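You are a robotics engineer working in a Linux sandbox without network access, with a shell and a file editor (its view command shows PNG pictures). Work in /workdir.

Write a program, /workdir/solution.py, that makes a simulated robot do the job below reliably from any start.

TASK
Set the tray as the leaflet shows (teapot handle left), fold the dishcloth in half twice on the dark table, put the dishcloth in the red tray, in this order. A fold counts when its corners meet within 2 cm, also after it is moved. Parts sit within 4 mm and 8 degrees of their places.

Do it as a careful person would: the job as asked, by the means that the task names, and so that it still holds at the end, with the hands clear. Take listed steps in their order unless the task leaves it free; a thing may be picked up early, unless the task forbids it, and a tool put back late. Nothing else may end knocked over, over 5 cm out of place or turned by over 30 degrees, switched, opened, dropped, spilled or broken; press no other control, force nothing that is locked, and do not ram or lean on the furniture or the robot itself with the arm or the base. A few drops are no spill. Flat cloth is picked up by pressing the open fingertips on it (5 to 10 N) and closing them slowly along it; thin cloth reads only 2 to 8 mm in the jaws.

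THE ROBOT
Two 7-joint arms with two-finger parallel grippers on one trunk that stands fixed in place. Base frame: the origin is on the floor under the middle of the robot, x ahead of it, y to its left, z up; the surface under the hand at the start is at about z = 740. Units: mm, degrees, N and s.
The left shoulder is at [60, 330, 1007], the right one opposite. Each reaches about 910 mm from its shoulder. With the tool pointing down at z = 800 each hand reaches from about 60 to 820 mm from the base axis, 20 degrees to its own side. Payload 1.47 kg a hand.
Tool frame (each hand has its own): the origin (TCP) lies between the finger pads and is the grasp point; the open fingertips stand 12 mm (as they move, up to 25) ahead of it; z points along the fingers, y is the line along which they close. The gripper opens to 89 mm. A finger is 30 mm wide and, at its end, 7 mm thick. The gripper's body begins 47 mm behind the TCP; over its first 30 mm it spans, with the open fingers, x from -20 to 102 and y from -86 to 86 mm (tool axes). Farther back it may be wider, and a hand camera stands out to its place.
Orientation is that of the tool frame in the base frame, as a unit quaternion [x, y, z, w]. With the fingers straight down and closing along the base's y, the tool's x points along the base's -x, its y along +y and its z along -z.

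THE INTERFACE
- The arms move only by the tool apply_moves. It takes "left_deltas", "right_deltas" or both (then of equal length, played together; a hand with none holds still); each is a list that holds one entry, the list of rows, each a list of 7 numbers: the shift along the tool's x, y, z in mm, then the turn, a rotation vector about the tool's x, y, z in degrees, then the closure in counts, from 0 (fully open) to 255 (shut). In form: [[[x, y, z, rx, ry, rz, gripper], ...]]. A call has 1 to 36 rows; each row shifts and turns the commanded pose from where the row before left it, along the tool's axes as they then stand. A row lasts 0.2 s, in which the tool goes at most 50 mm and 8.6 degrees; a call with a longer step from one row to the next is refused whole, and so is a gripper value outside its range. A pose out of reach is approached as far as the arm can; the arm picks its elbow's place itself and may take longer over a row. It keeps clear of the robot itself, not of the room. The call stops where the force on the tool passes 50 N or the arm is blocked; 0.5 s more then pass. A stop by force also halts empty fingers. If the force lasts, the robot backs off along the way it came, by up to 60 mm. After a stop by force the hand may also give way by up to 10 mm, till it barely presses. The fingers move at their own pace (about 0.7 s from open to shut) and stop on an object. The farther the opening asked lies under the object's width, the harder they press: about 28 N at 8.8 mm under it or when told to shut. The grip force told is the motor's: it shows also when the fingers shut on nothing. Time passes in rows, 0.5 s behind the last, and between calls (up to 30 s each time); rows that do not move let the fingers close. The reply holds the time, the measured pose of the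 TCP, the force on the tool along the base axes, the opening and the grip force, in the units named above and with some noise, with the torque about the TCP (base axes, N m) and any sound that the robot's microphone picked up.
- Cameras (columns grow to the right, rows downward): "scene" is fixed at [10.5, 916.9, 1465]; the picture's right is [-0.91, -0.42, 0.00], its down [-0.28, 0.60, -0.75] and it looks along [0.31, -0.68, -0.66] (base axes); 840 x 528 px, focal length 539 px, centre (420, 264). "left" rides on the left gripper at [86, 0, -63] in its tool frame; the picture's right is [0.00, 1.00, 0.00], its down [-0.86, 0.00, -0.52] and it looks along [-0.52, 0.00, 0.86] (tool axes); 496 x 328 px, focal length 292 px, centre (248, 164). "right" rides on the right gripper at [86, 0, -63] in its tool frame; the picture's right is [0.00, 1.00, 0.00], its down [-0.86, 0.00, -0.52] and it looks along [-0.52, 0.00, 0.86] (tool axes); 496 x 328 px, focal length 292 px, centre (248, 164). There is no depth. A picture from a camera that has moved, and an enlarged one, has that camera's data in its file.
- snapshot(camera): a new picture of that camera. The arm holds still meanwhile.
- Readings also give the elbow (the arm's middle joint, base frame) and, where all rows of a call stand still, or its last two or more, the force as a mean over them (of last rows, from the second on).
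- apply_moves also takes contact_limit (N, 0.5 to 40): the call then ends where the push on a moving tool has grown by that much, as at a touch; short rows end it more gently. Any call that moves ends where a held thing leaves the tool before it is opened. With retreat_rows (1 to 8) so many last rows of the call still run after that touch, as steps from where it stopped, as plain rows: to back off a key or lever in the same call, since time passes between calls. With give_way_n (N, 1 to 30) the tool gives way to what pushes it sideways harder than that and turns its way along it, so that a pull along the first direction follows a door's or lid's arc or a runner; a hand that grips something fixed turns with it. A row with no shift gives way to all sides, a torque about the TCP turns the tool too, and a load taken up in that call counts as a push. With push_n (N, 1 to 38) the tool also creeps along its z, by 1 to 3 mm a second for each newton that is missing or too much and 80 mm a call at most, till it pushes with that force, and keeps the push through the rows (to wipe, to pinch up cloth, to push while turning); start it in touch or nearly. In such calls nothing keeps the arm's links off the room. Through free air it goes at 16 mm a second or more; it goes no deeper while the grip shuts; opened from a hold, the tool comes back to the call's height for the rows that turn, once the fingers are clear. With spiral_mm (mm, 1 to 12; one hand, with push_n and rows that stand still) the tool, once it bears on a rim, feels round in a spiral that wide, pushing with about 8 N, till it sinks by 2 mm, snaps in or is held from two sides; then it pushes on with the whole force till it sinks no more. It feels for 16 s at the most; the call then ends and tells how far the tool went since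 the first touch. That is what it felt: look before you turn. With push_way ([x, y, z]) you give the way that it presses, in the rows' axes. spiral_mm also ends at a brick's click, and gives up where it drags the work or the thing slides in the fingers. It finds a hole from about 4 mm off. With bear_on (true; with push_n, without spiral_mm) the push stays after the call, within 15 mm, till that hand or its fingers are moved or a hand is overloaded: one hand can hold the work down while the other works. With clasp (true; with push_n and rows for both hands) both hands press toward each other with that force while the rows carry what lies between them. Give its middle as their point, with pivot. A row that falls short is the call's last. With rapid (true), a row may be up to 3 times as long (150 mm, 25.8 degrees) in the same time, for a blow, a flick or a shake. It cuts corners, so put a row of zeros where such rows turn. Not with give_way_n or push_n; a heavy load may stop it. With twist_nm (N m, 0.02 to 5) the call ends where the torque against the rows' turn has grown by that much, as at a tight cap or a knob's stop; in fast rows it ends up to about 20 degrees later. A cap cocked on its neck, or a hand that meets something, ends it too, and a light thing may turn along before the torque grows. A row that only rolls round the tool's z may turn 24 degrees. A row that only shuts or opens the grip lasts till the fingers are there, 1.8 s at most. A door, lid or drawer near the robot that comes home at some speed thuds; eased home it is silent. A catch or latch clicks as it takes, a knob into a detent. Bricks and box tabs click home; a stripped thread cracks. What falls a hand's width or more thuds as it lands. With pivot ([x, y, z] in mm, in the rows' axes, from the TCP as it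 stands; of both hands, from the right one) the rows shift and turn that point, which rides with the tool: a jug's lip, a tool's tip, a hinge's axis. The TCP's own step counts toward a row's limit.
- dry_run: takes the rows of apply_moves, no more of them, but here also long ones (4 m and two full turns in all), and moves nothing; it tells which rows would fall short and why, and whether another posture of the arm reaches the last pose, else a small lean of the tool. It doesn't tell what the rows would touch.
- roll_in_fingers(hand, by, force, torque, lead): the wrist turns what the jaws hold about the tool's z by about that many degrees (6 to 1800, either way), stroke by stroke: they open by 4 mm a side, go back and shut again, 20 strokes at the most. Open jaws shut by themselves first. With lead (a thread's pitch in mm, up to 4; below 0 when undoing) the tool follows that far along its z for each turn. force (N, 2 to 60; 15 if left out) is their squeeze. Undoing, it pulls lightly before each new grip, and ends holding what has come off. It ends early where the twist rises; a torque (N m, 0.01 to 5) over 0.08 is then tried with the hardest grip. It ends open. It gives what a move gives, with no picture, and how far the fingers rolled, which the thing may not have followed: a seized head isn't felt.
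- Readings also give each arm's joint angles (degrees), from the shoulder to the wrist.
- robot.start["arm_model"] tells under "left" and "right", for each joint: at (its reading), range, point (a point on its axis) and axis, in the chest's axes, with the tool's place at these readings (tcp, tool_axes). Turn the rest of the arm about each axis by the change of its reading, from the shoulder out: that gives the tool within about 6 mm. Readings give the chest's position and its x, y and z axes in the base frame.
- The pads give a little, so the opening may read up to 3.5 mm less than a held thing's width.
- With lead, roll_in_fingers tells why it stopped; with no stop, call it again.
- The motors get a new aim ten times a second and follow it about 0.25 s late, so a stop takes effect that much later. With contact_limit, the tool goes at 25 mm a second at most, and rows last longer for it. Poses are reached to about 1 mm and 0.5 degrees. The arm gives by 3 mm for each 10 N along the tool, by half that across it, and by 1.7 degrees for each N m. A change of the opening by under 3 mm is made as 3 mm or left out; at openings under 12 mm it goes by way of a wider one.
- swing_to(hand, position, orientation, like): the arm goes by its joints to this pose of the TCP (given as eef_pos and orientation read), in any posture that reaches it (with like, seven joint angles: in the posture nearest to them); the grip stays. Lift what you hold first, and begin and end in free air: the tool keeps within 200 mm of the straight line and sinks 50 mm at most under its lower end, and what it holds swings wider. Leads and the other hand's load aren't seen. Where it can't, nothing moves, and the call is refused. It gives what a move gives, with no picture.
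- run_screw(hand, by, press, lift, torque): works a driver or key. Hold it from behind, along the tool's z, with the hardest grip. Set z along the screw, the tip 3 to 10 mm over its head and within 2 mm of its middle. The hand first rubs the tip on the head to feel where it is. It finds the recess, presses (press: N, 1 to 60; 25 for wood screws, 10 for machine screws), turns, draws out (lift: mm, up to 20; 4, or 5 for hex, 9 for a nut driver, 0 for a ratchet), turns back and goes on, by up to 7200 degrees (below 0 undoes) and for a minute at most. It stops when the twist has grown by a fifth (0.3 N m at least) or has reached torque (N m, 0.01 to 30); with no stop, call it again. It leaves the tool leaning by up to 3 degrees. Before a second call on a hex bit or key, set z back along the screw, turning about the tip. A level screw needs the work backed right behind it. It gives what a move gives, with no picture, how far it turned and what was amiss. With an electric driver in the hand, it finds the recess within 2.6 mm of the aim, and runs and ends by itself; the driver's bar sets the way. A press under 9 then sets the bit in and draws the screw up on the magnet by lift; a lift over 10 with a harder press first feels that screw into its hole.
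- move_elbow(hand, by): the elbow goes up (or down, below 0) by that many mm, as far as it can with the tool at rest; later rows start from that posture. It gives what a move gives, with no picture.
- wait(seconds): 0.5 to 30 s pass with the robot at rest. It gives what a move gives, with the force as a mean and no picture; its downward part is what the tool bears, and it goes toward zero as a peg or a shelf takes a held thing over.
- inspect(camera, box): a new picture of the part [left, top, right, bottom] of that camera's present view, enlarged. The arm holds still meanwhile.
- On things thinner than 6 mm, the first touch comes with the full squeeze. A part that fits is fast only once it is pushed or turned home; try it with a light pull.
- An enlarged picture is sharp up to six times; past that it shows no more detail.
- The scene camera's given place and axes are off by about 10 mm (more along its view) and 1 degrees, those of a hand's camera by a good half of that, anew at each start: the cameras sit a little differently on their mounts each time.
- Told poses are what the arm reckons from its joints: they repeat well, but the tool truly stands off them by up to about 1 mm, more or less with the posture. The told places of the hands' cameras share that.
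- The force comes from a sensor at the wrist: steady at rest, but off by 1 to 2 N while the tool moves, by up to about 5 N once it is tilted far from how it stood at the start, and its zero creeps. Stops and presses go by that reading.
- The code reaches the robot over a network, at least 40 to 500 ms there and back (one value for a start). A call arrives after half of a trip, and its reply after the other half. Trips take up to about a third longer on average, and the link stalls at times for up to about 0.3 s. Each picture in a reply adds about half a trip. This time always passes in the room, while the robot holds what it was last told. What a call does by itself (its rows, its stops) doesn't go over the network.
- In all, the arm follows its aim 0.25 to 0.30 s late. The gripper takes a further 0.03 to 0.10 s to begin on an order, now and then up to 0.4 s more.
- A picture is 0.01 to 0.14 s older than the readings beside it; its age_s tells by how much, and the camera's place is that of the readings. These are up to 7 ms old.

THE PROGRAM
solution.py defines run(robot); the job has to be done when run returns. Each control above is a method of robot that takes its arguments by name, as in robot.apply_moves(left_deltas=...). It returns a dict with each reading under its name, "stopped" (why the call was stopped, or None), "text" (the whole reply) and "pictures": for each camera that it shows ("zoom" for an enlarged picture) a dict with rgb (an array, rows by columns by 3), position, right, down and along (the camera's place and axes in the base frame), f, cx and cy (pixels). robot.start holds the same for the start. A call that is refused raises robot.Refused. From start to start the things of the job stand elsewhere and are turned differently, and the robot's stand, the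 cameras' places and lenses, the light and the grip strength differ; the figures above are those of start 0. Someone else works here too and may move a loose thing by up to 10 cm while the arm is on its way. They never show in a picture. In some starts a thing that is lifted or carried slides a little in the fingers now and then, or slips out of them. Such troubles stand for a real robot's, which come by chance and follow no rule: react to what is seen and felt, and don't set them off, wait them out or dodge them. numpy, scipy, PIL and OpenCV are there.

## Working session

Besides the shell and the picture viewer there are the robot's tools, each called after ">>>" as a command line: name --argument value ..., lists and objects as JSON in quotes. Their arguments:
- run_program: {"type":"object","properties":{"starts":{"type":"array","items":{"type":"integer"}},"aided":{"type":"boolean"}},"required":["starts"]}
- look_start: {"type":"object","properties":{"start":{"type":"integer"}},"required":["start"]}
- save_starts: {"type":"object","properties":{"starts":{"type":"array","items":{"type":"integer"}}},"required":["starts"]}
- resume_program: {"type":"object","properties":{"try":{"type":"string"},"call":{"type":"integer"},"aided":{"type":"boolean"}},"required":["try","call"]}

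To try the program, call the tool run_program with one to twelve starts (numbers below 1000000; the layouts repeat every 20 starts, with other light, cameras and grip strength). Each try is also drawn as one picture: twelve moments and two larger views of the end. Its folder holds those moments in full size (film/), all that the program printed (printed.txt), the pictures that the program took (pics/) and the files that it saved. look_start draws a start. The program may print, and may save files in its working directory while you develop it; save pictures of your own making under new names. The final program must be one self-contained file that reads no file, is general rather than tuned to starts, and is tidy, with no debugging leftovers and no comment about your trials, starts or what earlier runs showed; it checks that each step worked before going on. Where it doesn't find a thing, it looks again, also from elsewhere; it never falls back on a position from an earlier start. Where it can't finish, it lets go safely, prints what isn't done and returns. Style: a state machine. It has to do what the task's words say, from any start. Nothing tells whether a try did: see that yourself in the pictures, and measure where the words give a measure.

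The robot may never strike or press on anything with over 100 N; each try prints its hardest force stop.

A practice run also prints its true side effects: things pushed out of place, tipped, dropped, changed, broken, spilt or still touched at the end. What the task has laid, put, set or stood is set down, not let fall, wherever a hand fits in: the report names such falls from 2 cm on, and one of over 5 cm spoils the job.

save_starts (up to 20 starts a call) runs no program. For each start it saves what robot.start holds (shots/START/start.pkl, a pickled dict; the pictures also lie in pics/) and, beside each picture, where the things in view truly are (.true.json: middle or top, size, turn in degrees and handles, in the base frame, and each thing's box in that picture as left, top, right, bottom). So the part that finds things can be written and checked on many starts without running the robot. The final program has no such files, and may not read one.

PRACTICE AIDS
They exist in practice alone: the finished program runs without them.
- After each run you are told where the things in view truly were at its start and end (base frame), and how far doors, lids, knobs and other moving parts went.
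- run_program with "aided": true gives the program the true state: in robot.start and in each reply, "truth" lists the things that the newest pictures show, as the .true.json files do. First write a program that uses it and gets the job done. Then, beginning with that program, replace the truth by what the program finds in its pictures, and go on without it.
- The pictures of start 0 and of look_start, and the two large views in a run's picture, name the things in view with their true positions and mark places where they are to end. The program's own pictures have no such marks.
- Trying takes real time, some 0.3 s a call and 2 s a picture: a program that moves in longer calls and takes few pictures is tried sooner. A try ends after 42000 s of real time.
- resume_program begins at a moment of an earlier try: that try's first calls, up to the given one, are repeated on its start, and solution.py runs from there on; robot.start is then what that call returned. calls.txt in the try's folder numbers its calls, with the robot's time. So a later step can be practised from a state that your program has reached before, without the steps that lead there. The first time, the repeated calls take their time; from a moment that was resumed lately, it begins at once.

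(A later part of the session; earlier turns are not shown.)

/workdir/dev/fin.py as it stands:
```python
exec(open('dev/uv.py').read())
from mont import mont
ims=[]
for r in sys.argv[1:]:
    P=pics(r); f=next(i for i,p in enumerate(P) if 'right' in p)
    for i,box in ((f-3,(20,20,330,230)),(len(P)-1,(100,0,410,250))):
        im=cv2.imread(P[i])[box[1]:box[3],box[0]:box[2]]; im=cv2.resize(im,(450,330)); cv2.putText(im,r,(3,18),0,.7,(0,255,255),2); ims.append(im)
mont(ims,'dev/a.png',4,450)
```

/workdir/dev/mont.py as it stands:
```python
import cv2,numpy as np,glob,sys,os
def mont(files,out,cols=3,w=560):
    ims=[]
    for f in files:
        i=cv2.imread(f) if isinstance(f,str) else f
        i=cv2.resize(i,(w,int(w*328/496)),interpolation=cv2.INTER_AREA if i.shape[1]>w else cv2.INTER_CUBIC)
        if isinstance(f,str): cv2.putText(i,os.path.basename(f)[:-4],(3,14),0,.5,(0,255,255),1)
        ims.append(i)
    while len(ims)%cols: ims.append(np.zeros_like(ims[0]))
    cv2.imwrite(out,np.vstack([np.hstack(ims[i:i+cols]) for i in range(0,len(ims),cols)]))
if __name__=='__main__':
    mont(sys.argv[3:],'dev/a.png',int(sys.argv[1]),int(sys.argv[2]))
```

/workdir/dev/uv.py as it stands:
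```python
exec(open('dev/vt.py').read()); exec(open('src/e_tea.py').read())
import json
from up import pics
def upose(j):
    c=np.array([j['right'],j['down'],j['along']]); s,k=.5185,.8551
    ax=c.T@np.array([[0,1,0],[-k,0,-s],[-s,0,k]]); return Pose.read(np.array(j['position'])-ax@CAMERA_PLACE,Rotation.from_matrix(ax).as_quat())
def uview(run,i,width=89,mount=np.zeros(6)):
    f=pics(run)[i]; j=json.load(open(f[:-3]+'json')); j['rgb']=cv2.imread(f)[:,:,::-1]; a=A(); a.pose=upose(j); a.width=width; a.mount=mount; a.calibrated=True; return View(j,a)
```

View /workdir/dev/a.png

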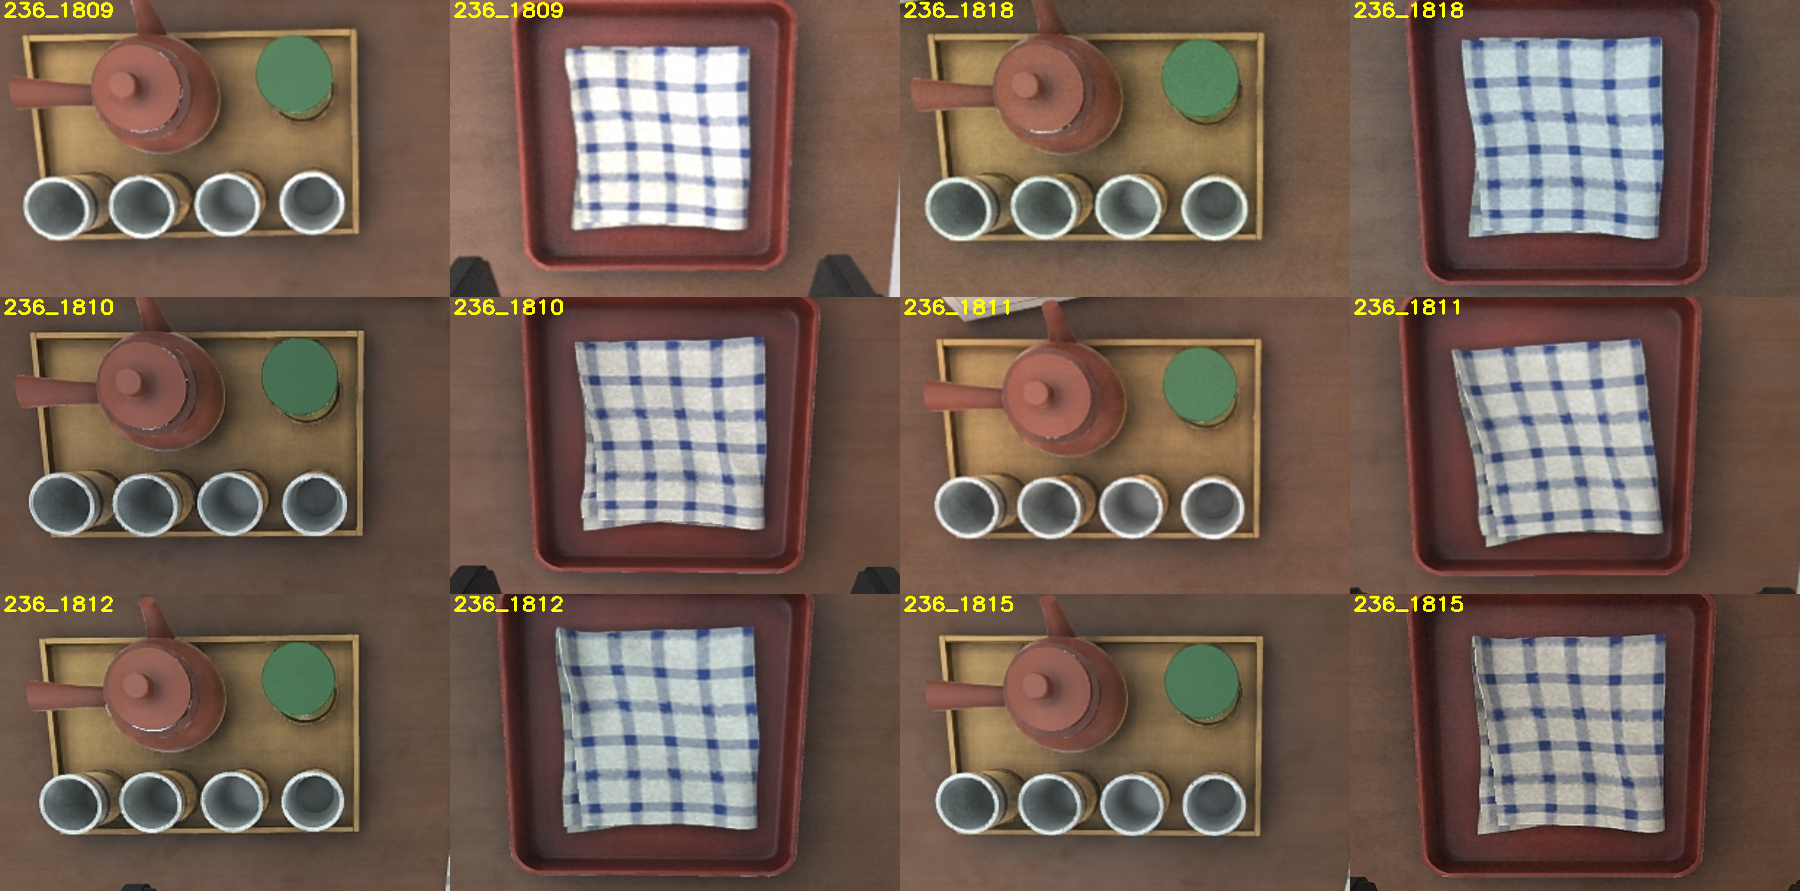

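>>> run_program --starts '[1820,1821,1823,1825,1827,1834,1836,1839]' --aided false

```text
start 1820: the program ran to its end; ended at 732 s after 342 calls; force stops 0; side effects: none; picture: runs/237_start1820/film.png
truly, at the start (base frame, mm): clay teapot middle [306.0, 307.0, 772.0], turned 4.0 degrees; tea strainer middle [249.0, 138.0, 758.0], turned 90.0 degrees; teapot lid middle [247.0, 55.0, 756.0], turned 78.0 degrees; green tea caddy middle [328.0, 168.0, 775.0], turned 87.0 degrees; caddy lid middle [338.0, 66.0, 750.0], turned 70.0 degrees; tasting cup middle [541.0, 437.0, 765.0], turned 134.0 degrees; tasting cup middle [255.0, 472.0, 765.0], turned -59.0 degrees; tasting cup middle [371.0, 447.0, 765.0], turned 74.0 degrees; tasting cup middle [432.0, 537.0, 765.0], turned -119.0 degrees; dishcloth middle [378.0, -133.0, 741.0], its own corners [[205.0, 13.0, 741.0], [200.0, -261.0, 741.0], [543.0, -273.0, 741.0], [548.0, 1.0, 742.0]], 100% lying open; dark table top [530.0, 0.0, 740.0], turned -90.0 degrees; towel basket top [400.0, -400.0, 745.0], turned -90.0 degrees; bamboo tea tray middle [485.0, 225.0, 748.0], turned -90.0 degrees; tea tray leaflet middle [755.0, 148.0, 873.0], turned -90.0 degrees; red tray middle [400.0, -400.0, 755.0], turned -90.0 degrees
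truly, at the end (base frame, mm): clay teapot middle [531.0, 271.0, 780.0], turned 179.0 degrees; teapot lid middle [519.0, 245.0, 823.0], turned 135.0 degrees; green tea caddy middle [526.0, 137.0, 783.0], turned 82.0 degrees; caddy lid middle [526.0, 137.0, 814.0], turned 80.0 degrees; tasting cup middle [433.0, 192.0, 773.0], turned 26.0 degrees; tasting cup middle [432.0, 257.0, 773.0], turned 30.0 degrees; tasting cup middle [433.0, 128.0, 773.0], turned 24.0 degrees; tasting cup middle [433.0, 322.0, 773.0], turned -59.0 degrees; dishcloth middle [399.0, -404.0, 749.0], its own corners [[314.0, -338.0, 748.0], [317.0, -340.0, 751.0], [320.0, -349.0, 752.0], [323.0, -342.0, 746.0]], 28% lying open; dark table top [530.0, 0.0, 740.0], turned -90.0 degrees; towel basket top [400.0, -400.0, 745.0], turned -90.0 degrees; red tray middle [400.0, -400.0, 755.0], turned -90.0 degrees; bamboo tea tray middle [485.0, 225.0, 748.0], turned -90.0 degrees
grip: the cup does not stand where it was sought
Done.

start 1821: the program ran to its end; ended at 585 s after 319 calls; force stops 0; side effects: none; picture: runs/237_start1821/film.png
truly, at the start (base frame, mm): clay teapot middle [367.0, 294.0, 772.0], turned 1.0 degrees; tea strainer middle [361.0, 162.0, 758.0], turned 104.0 degrees; teapot lid middle [327.0, 77.0, 756.0], turned 90.0 degrees; green tea caddy middle [452.0, 164.0, 775.0], turned 94.0 degrees; caddy lid middle [431.0, 60.0, 750.0], turned 97.0 degrees; tasting cup middle [380.0, 542.0, 765.0], turned 46.0 degrees; tasting cup middle [772.0, 397.0, 765.0], turned 54.0 degrees; tasting cup middle [527.0, 416.0, 765.0], turned 47.0 degrees; tasting cup middle [376.0, 450.0, 765.0], turned -14.0 degrees; dishcloth middle [466.0, -131.0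, 741.0], its own corners [[286.0, 7.0, 741.0], [295.0, -266.0, 741.0], [638.0, -261.0, 741.0], [629.0, 12.0, 742.0]], 100% lying open; dark table top [630.0, 0.0, 740.0], turned -90.0 degrees; towel basket top [500.0, -400.0, 745.0], turned -90.0 degrees; red tray middle [500.0, -400.0, 755.0], turned -90.0 degrees; bamboo tea tray middle [585.0, 225.0, 748.0], turned -90.0 degrees
truly, at the end (base frame, mm): clay teapot middle [631.0, 271.0, 780.0], turned 179.0 degrees; tea strainer middle [619.0, 244.0, 796.0], turned 123.0 degrees; teapot lid middle [619.0, 243.0, 823.0], turned 121.0 degrees; green tea caddy middle [625.0, 137.0, 783.0], turned 65.0 degrees; caddy lid middle [625.0, 137.0, 814.0], turned 117.0 degrees; tasting cup middle [532.0, 321.0, 773.0], turned 107.0 degrees; tasting cup middle [533.0, 257.0, 773.0], turned 54.0 degrees; tasting cup middle [533.0, 128.0, 773.0], turned 14.0 degrees; tasting cup middle [533.0, 192.0, 773.0], turned -145.0 degrees; dishcloth middle [504.0, -402.0, 749.0], its own corners [[427.0, -328.0, 748.0], [428.0, -334.0, 754.0], [427.0, -343.0, 756.0], [432.0, -334.0, 746.0]], 27% lying open; towel basket top [500.0, -400.0, 745.0], turned -90.0 degrees; red tray middle [500.0, -400.0, 755.0], turned -90.0 degrees; bamboo tea tray middle [585.0, 225.0, 748.0], turned -90.0 degrees
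Done.

start 1823: the program ran to its end; ended at 681 s after 351 calls; force stops 0; side effects: none; picture: runs/237_start1823/film.png
truly, at the start (base frame, mm): clay teapot middle [342.0, 243.0, 772.0], turned 0.0 degrees; tea strainer middle [280.0, 109.0, 758.0], turned 87.0 degrees; teapot lid middle [292.0, 17.0, 756.0], turned 76.0 degrees; green tea caddy middle [379.0, 102.0, 775.0], turned -90.0 degrees; caddy lid middle [397.0, 20.0, 750.0], turned 89.0 degrees; tasting cup middle [560.0, 429.0, 765.0], turned 93.0 degrees; tasting cup middle [354.0, 486.0, 765.0], turned -78.0 degrees; tasting cup middle [367.0, 405.0, 765.0], turned -51.0 degrees; tasting cup middle [637.0, 383.0, 765.0], turned -152.0 degrees; dishcloth middle [498.0, -189.0, 741.0], its own corners [[325.0, -43.0, 741.0], [320.0, -317.0, 741.0], [663.0, -329.0, 741.0], [668.0, -55.0, 742.0]], 100% lying open; dark table top [580.0, -50.0, 740.0], turned -90.0 degrees; towel basket top [450.0, -450.0, 745.0], turned -90.0 degrees; bamboo tea tray middle [535.0, 175.0, 748.0], turned -90.0 degrees; tea tray leaflet middle [799.0, 195.0, 873.0], turned -89.0 degrees; red tray middle [450.0, -450.0, 755.0], turned -90.0 degrees
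truly, at the end (base frame, mm): clay teapot middle [583.0, 221.0, 780.0], turned 178.0 degrees; teapot lid middle [569.0, 193.0, 823.0], turned 156.0 degrees; green tea caddy middle [575.0, 86.0, 783.0], turned -91.0 degrees; caddy lid middle [576.0, 86.0, 814.0], turned 78.0 degrees; tasting cup middle [483.0, 206.0, 773.0], turned 33.0 degrees; tasting cup middle [483.0, 271.0, 773.0], turned -19.0 degrees; tasting cup middle [483.0, 142.0, 773.0], turned 158.0 degrees; tasting cup middle [482.0, 79.0, 773.0], turned 38.0 degrees; dishcloth middle [451.0, -453.0, 749.0], its own corners [[365.0, -382.0, 748.0], [370.0, -386.0, 754.0], [375.0, -395.0, 753.0], [376.0, -388.0, 746.0]], 28% lying open; dark table top [580.0, -50.0, 740.0], turned -90.0 degrees; towel basket top [450.0, -450.0, 745.0], turned -90.0 degrees; red tray middle [450.0, -450.0, 755.0], turned -90.0 degrees; bamboo tea tray middle [535.0, 175.0, 748.0], turned -90.0 degrees; orange offer flag middle [530.0, 750.0, 773.0], turned -90.0 degrees
Done.

start 1825: the program ran to its end; ended at 625 s after 347 calls; force stops 0; side effects: none; picture: runs/237_start1825/film.png
truly, at the start (base frame, mm): clay teapot middle [386.0, 216.0, 772.0], turned -7.0 degrees; tea strainer middle [338.0, 55.0, 758.0], turned 78.0 degrees; teapot lid middle [352.0, -30.0, 756.0], turned 93.0 degrees; green tea caddy middle [577.0, -61.0, 775.0], turned 97.0 degrees; caddy lid middle [438.0, 27.0, 750.0], turned 71.0 degrees; tasting cup middle [504.0, 313.0, 765.0], turned 44.0 degrees; tasting cup middle [345.0, 347.0, 765.0], turned 137.0 degrees; tasting cup middle [607.0, 304.0, 765.0], turned -170.0 degrees; tasting cup middle [635.0, 379.0, 765.0], turned -80.0 degrees; dishcloth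 middle [478.0, -240.0, 741.0], its own corners [[303.0, -96.0, 741.0], [302.0, -369.0, 741.0], [645.0, -377.0, 741.0], [646.0, -103.0, 742.0]], 100% lying open; dark table top [630.0, -100.0, 740.0], turned -90.0 degrees; towel basket top [500.0, -500.0, 745.0], turned -90.0 degrees; bamboo tea tray middle [585.0, 125.0, 748.0], turned -90.0 degrees; red tray middle [500.0, -500.0, 755.0], turned -90.0 degrees; tea tray leaflet middle [850.0, 77.0, 873.0], turned -89.0 degrees
truly, at the end (base frame, mm): clay teapot middle [633.0, 172.0, 780.0], turned 178.0 degrees; teapot lid middle [620.0, 145.0, 823.0], turned 122.0 degrees; green tea caddy middle [626.0, 36.0, 783.0], turned 97.0 degrees; caddy lid middle [626.0, 36.0, 814.0], turned 71.0 degrees; tasting cup middle [533.0, 93.0, 773.0], turned -56.0 degrees; tasting cup middle [533.0, 222.0, 773.0], turned -134.0 degrees; tasting cup middle [533.0, 29.0, 773.0], turned 110.0 degrees; tasting cup middle [533.0, 157.0, 773.0], turned -129.0 degrees; dishcloth middle [505.0, -500.0, 749.0], its own corners [[424.0, -427.0, 748.0], [427.0, -431.0, 754.0], [427.0, -441.0, 755.0], [432.0, -432.0, 746.0]], 27% lying open; dark table top [630.0, -100.0, 740.0], turned -90.0 degrees; towel basket top [500.0, -500.0, 745.0], turned -90.0 degrees; red tray middle [500.0, -500.0, 755.0], turned -90.0 degrees; red end cap middle [500.0, 685.0, 753.0], turned 90.0 degrees; orange offer flag middle [580.0, 700.0, 773.0], turned -90.0 degrees; red end cap middle [500.0, 740.0, 753.0], turned 90.0 degrees; bamboo tea tray middle [585.0, 125.0, 748.0], turned -90.0 degrees
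grip: the strainer does not stand where it was sought
Done.

start 1827: the program ran to its end; ended at 566 s after 298 calls; force stops 0; side effects: none; picture: runs/237_start1827/film.png
truly, at the start (base frame, mm): clay teapot middle [389.0, 343.0, 772.0], turned -6.0 degrees; tea strainer middle [338.0, 209.0, 758.0], turned 98.0 degrees; teapot lid middle [331.0, 126.0, 756.0], turned 94.0 degrees; green tea caddy middle [435.0, 199.0, 775.0], turned 83.0 degrees; caddy lid middle [452.0, 122.0, 750.0], turned 83.0 degrees; tasting cup middle [645.0, 489.0, 765.0], turned 62.0 degrees; tasting cup middle [624.0, 588.0, 765.0], turned 146.0 degrees; tasting cup middle [429.0, 483.0, 765.0], turned -67.0 degrees; tasting cup middle [451.0, 575.0, 765.0], turned -150.0 degrees; dishcloth middle [532.0, -86.0, 741.0], its own corners [[365.0, 67.0, 741.0], [349.0, -206.0, 741.0], [691.0, -232.0, 741.0], [707.0, 41.0, 742.0]], 100% lying open; dark table top [630.0, 50.0, 740.0], turned -90.0 degrees; towel basket top [500.0, -350.0, 745.0], turned -90.0 degrees; bamboo tea tray middle [585.0, 275.0, 748.0], turned -90.0 degrees; tea tray leaflet middle [849.0, 274.0, 873.0], turned -87.0 degrees; red tray middle [500.0, -350.0, 755.0], turned -90.0 degrees
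truly, at the end (base frame, mm): clay teapot middle [631.0, 322.0, 780.0], turned -178.0 degrees; teapot lid middle [620.0, 294.0, 823.0], turned -165.0 degrees; green tea caddy middle [626.0, 187.0, 783.0], turned 63.0 degrees; caddy lid middle [626.0, 187.0, 814.0], turned 83.0 degrees; tasting cup middle [533.0, 243.0, 773.0], turned -88.0 degrees; tasting cup middle [533.0, 371.0, 773.0], turned -133.0 degrees; tasting cup middle [533.0, 179.0, 773.0], turned -107.0 degrees; tasting cup middle [533.0, 307.0, 773.0], turned -51.0 degrees; dishcloth middle [501.0, -350.0, 749.0], its own corners [[416.0, -280.0, 748.0], [418.0, -284.0, 756.0], [422.0, -292.0, 755.0], [424.0, -287.0, 746.0]], 28% lying open; towel basket top [500.0, -350.0, 745.0], turned -90.0 degrees; red tray middle [500.0, -350.0, 755.0], turned -90.0 degrees; bamboo tea tray middle [585.0, 275.0, 748.0], turned -90.0 degrees
Done.

start 1834: the program ran to its end; ended at 598 s after 322 calls; force stops 0; side effects: none; picture: runs/237_start1834/film.png
truly, at the start (base frame, mm): clay teapot middle [271.0, 303.0, 772.0], turned 4.0 degrees; tea strainer middle [247.0, 175.0, 758.0], turned 94.0 degrees; teapot lid middle [251.0, 66.0, 756.0], turned 104.0 degrees; green tea caddy middle [336.0, 170.0, 775.0], turned 93.0 degrees; caddy lid middle [352.0, 74.0, 750.0], turned 79.0 degrees; tasting cup middle [304.0, 458.0, 765.0], turned 5.0 degrees; tasting cup middle [396.0, 458.0, 765.0], turned 99.0 degrees; tasting cup middle [492.0, 535.0, 765.0], turned 172.0 degrees; tasting cup middle [624.0, 448.0, 765.0], turned 69.0 degrees; dishcloth middle [389.0, -140.0, 741.0], its own corners [[216.0, 5.0, 741.0], [211.0, -268.0, 741.0], [554.0, -279.0, 741.0], [559.0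, -6.0, 742.0]], 100% lying open; dark table top [530.0, 0.0, 740.0], turned -90.0 degrees; red end cap middle [400.0, 785.0, 753.0], turned 90.0 degrees; red end cap middle [400.0, 840.0, 753.0], turned 90.0 degrees; orange offer flag middle [480.0, 800.0, 773.0], turned -90.0 degrees; tea tray leaflet middle [719.0, 122.0, 873.0], turned -100.0 degrees; spacer tube middle [430.0, 910.0, 766.0], turned 90.0 degrees
truly, at the end (base frame, mm): clay teapot middle [532.0, 272.0, 780.0], turned 179.0 degrees; tea strainer middle [518.0, 244.0, 796.0], turned 125.0 degrees; teapot lid middle [519.0, 245.0, 823.0], turned 174.0 degrees; green tea caddy middle [525.0, 136.0, 783.0], turned 83.0 degrees; caddy lid middle [525.0, 136.0, 814.0], turned 69.0 degrees; tasting cup middle [432.0, 193.0, 773.0], turned -125.0 degrees; tasting cup middle [433.0, 130.0, 773.0], turned 48.0 degrees; tasting cup middle [433.0, 320.0, 773.0], turned -128.0 degrees; tasting cup middle [433.0, 257.0, 773.0], turned -171.0 degrees; dishcloth middle [400.0, -402.0, 750.0], its own corners [[320.0, -329.0, 748.0], [322.0, -334.0, 756.0], [322.0, -343.0, 755.0], [329.0, -334.0, 746.0]], 27% lying open; towel basket top [400.0, -400.0, 745.0], turned -90.0 degrees; red tray middle [400.0, -400.0, 755.0], turned -90.0 degrees; bamboo tea tray middle [485.0, 225.0, 748.0], turned -90.0 degrees
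take_stack: the fingers did not get all plies of the folded dishcloth
Done.

start 1836: the program ran to its end; ended at 599 s after 337 calls; force stops 0; side effects: none; picture: runs/237_start1836/film.png
truly, at the start (base frame, mm): clay teapot middle [411.0, 280.0, 772.0], turned -1.0 degrees; tea strainer middle [344.0, 159.0, 758.0], turned 100.0 degrees; teapot lid middle [352.0, 78.0, 756.0], turned 87.0 degrees; green tea caddy middle [447.0, 143.0, 775.0], turned 93.0 degrees; caddy lid middle [433.0, 55.0, 750.0], turned 81.0 degrees; tasting cup middle [353.0, 433.0, 765.0], turned 66.0 degrees; tasting cup middle [583.0, 520.0, 765.0], turned -10.0 degrees; tasting cup middle [582.0, 414.0, 765.0], turned -98.0 degrees; tasting cup middle [445.0, 468.0, 765.0], turned -119.0 degrees; dishcloth middle [528.0, -133.0, 741.0], its own corners [[346.0, 1.0, 741.0], [359.0, -272.0, 741.0], [702.0, -261.0, 741.0], [689.0, 12.0, 742.0]], 100% lying open; dark table top [630.0, 0.0, 740.0], turned -90.0 degrees; towel basket top [500.0, -400.0, 745.0], turned -90.0 degrees; bamboo tea tray middle [585.0, 225.0, 748.0], turned -90.0 degrees; red tray middle [500.0, -400.0, 755.0], turned -90.0 degrees
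truly, at the end (base frame, mm): clay teapot middle [632.0, 272.0, 780.0], turned -179.0 degrees; teapot lid middle [620.0, 244.0, 823.0], turned -173.0 degrees; green tea caddy middle [625.0, 137.0, 783.0], turned 83.0 degrees; tasting cup middle [533.0, 257.0, 773.0], turned -3.0 degrees; tasting cup middle [533.0, 320.0, 773.0], turned 61.0 degrees; tasting cup middle [533.0, 128.0, 773.0], turned -128.0 degrees; tasting cup middle [533.0, 193.0, 773.0], turned 121.0 degrees; dishcloth middle [499.0, -403.0, 749.0], its own corners [[419.0, -335.0, 748.0], [416.0, -340.0, 752.0], [416.0, -352.0, 756.0], [425.0, -340.0, 746.0]], 29% lying open; towel basket top [500.0, -400.0, 745.0], turned -90.0 degrees; red tray middle [500.0, -400.0, 755.0], turned -90.0 degrees; bamboo tea tray middle [585.0, 225.0, 748.0], turned -90.0 degrees
grip: the teapot does not stand where it was sought
Done.

start 1839: the program ran to its end; ended at 531 s after 300 calls; force stops 0; side effects: none; picture: runs/237_start1839/film.png
truly, at the start (base frame, mm): clay teapot middle [387.0, 286.0, 772.0], turned 165.0 degrees; tea strainer middle [362.0, 157.0, 758.0], turned 91.0 degrees; teapot lid middle [331.0, 69.0, 756.0], turned 98.0 degrees; green tea caddy middle [448.0, 158.0, 775.0], turned 94.0 degrees; caddy lid middle [415.0, 41.0, 750.0], turned -2.0 degrees; tasting cup middle [335.0, 411.0, 765.0], turned 88.0 degrees; tasting cup middle [352.0, 527.0, 765.0], turned -109.0 degrees; tasting cup middle [557.0, 455.0, 765.0], turned -63.0 degrees; tasting cup middle [702.0, 424.0, 765.0], turned -118.0 degrees; dishcloth middle [489.0, -125.0, 741.0], its own corners [[316.0, 20.0, 741.0], [311.0, -253.0, 741.0], [654.0, -264.0, 741.0], [659.0, 9.0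, 742.0]], 100% lying open; dark table top [630.0, 0.0, 740.0], turned -90.0 degrees; towel basket top [500.0, -400.0, 745.0], turned -90.0 degrees; bamboo tea tray middle [585.0, 225.0, 748.0], turned -90.0 degrees; red tray middle [500.0, -400.0, 755.0], turned -90.0 degrees
truly, at the end (base frame, mm): clay teapot middle [631.0, 272.0, 780.0], turned -179.0 degrees; teapot lid middle [619.0, 245.0, 823.0], turned 128.0 degrees; green tea caddy middle [626.0, 137.0, 783.0], turned 73.0 degrees; caddy lid middle [627.0, 137.0, 815.0], turned 16.0 degrees; tasting cup middle [533.0, 257.0, 773.0], turned -162.0 degrees; tasting cup middle [533.0, 322.0, 773.0], turned -48.0 degrees; tasting cup middle [532.0, 194.0, 773.0], turned 62.0 degrees; dishcloth middle [503.0, -402.0, 749.0], its own corners [[422.0, -330.0, 748.0], [423.0, -332.0, 750.0], [425.0, -344.0, 753.0], [430.0, -336.0, 746.0]], 27% lying open; towel basket top [500.0, -400.0, 745.0], turned -90.0 degrees; red tray middle [500.0, -400.0, 755.0], turned -90.0 degrees; bamboo tea tray middle [585.0, 225.0, 748.0], turned -90.0 degrees
Done.
```

```bash
cd /workdir && python3 - <<'EOF'
import numpy as np
C={1820:[[314,-338,748],[317,-340,751],[320,-349,752],[323,-342,746]],
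1821:[[427,-328,748],[428,-334,754],[427,-343,756],[432,-334,746]],
1823:[[365,-382,748],[370,-386,754],[375,-395,753],[376,-388,746]],
1825:[[424,-427,748],[427,-431,754],[427,-441,755],[432,-432,746]],
1827:[[416,-280,748],[418,-284,756],[422,-292,755],[424,-287,746]],
1834:[[320,-329,748],[322,-334,756],[322,-343,755],[329,-334,746]],
1836:[[419,-335,748],[416,-340,752],[416,-352,756],[425,-340,746]],
1839:[[422,-330,748],[423,-332,750],[425,-344,753],[430,-336,746]]}
for k,c in C.items():
    c=np.array(c,float); d=np.linalg.norm(c[:,None]-c,axis=2); print(k,round(d.max(),1),end='; ')
EOF
echo; cat runs/23[67]_start*/printed.txt | sed 's/row [0-9]*/row N/' | cut -c1-110 | sort | uniq -c; grep -l "left the tool" runs/23[67]_start*/printed.txt | wc -l; grep -l "plies" runs/23[67]_start*/printed.txt | wc -l
md5sum solution.py runs/236_start1804/solution.py runs/237_start1839/solution.py; grep -n "^import\|^from" solution.py; grep -n -i "truth\|imwrite\|open(\|pickle\|trial\|debug\|earlier\|start [0-9]" solution.py; grep -n "print(" solution.py; head -8 solution.py
python3 dev/fin.py 237_1836 237_1839 237_1834 237_1821
```

```text
1820 13.2; 1821 17.0; 1823 17.1; 1825 15.9; 1827 15.1; 1834 15.8; 1836 19.0; 1839 15.2; 
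     20 Done.
      6 carry: a move did not get through (stopped in row N (left hand): the held thing left the tool; the commanded p
      1 check: the teapot does not sit in its place
      1 grip: the cup does not stand where it was sought
      3 grip: the strainer does not stand where it was sought
      3 grip: the teapot does not stand where it was sought
      3 park: the caddy had to be stood on a free spot
      1 park: the teapot lid had to be stood on a free spot
      1 set_down: the caddy did not go into its place
      1 take_edge: the fingers did not get both plies of the dishcloth
      4 take_stack: the fingers did not get all plies of the folded dishcloth
5
3
13c24d1eb49141fca8699218deaa97a6  solution.py
13c24d1eb49141fca8699218deaa97a6  runs/236_start1804/solution.py
13c24d1eb49141fca8699218deaa97a6  runs/237_start1839/solution.py
5:from collections import Counter
6:from contextlib import suppress
7:from dataclasses import dataclass, replace
8:from itertools import combinations_with_replacement
9:from typing import NamedTuple
11:import cv2
12:import numpy as np
13:from scipy.ndimage import gaussian_filter1d, maximum_filter1d
14:from scipy.optimize import least_squares
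15:from scipy.sparse.csgraph import connected_components
16:from scipy.spatial.distance import cdist
17:from scipy.spatial.transform import Rotation
2144:            print(f'{state.__name__}: {trouble}')
2154:    print('Not done: ' + '; '.join(undone) + '.' if undone else 'Done.')
"""Sets the tea tray, folds the dishcloth twice and lays it in the red tray.

Lengths are in mm and angles in degrees, in the robot's base frame.
"""
from collections import Counter
from contextlib import suppress
from dataclasses import dataclass, replace
from itertools import combinations_with_replacement
```

View /workdir/dev/a.png

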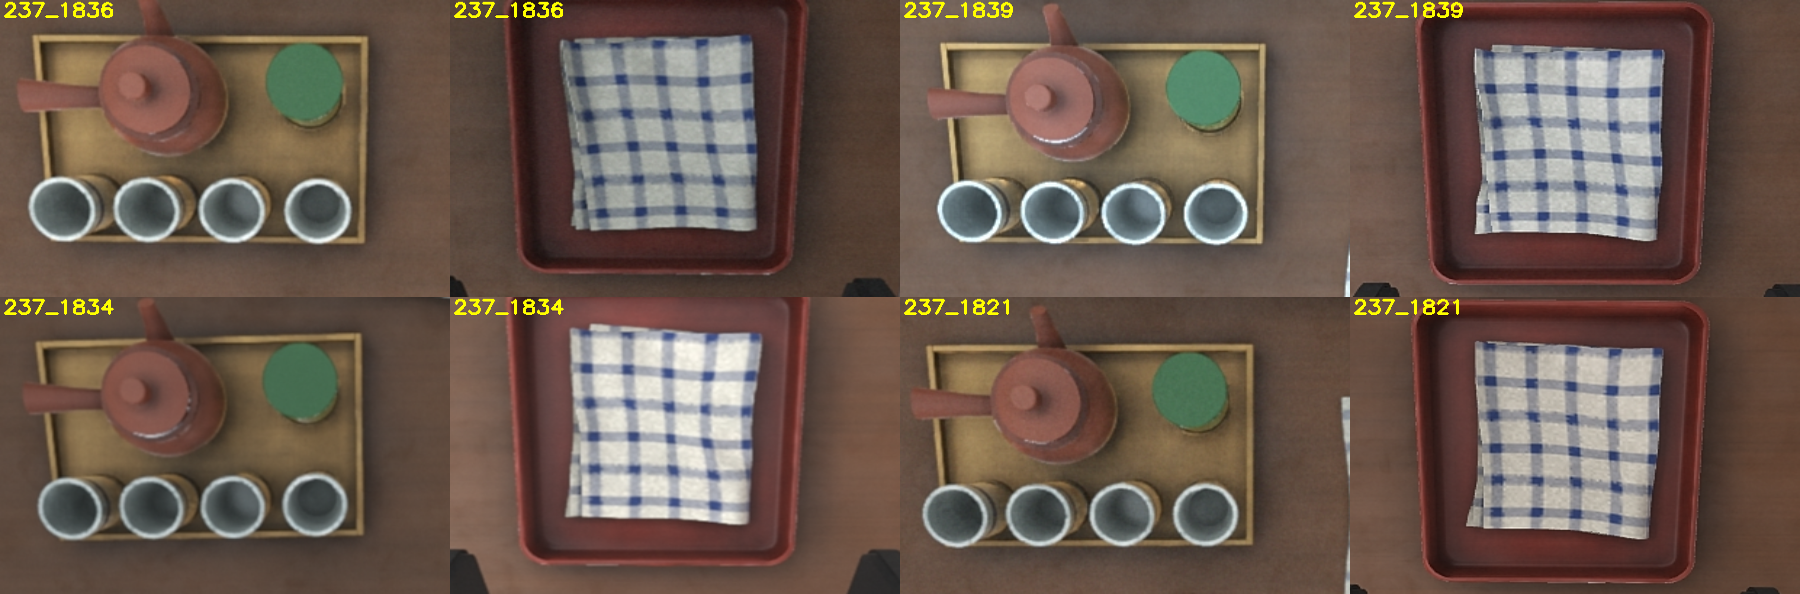

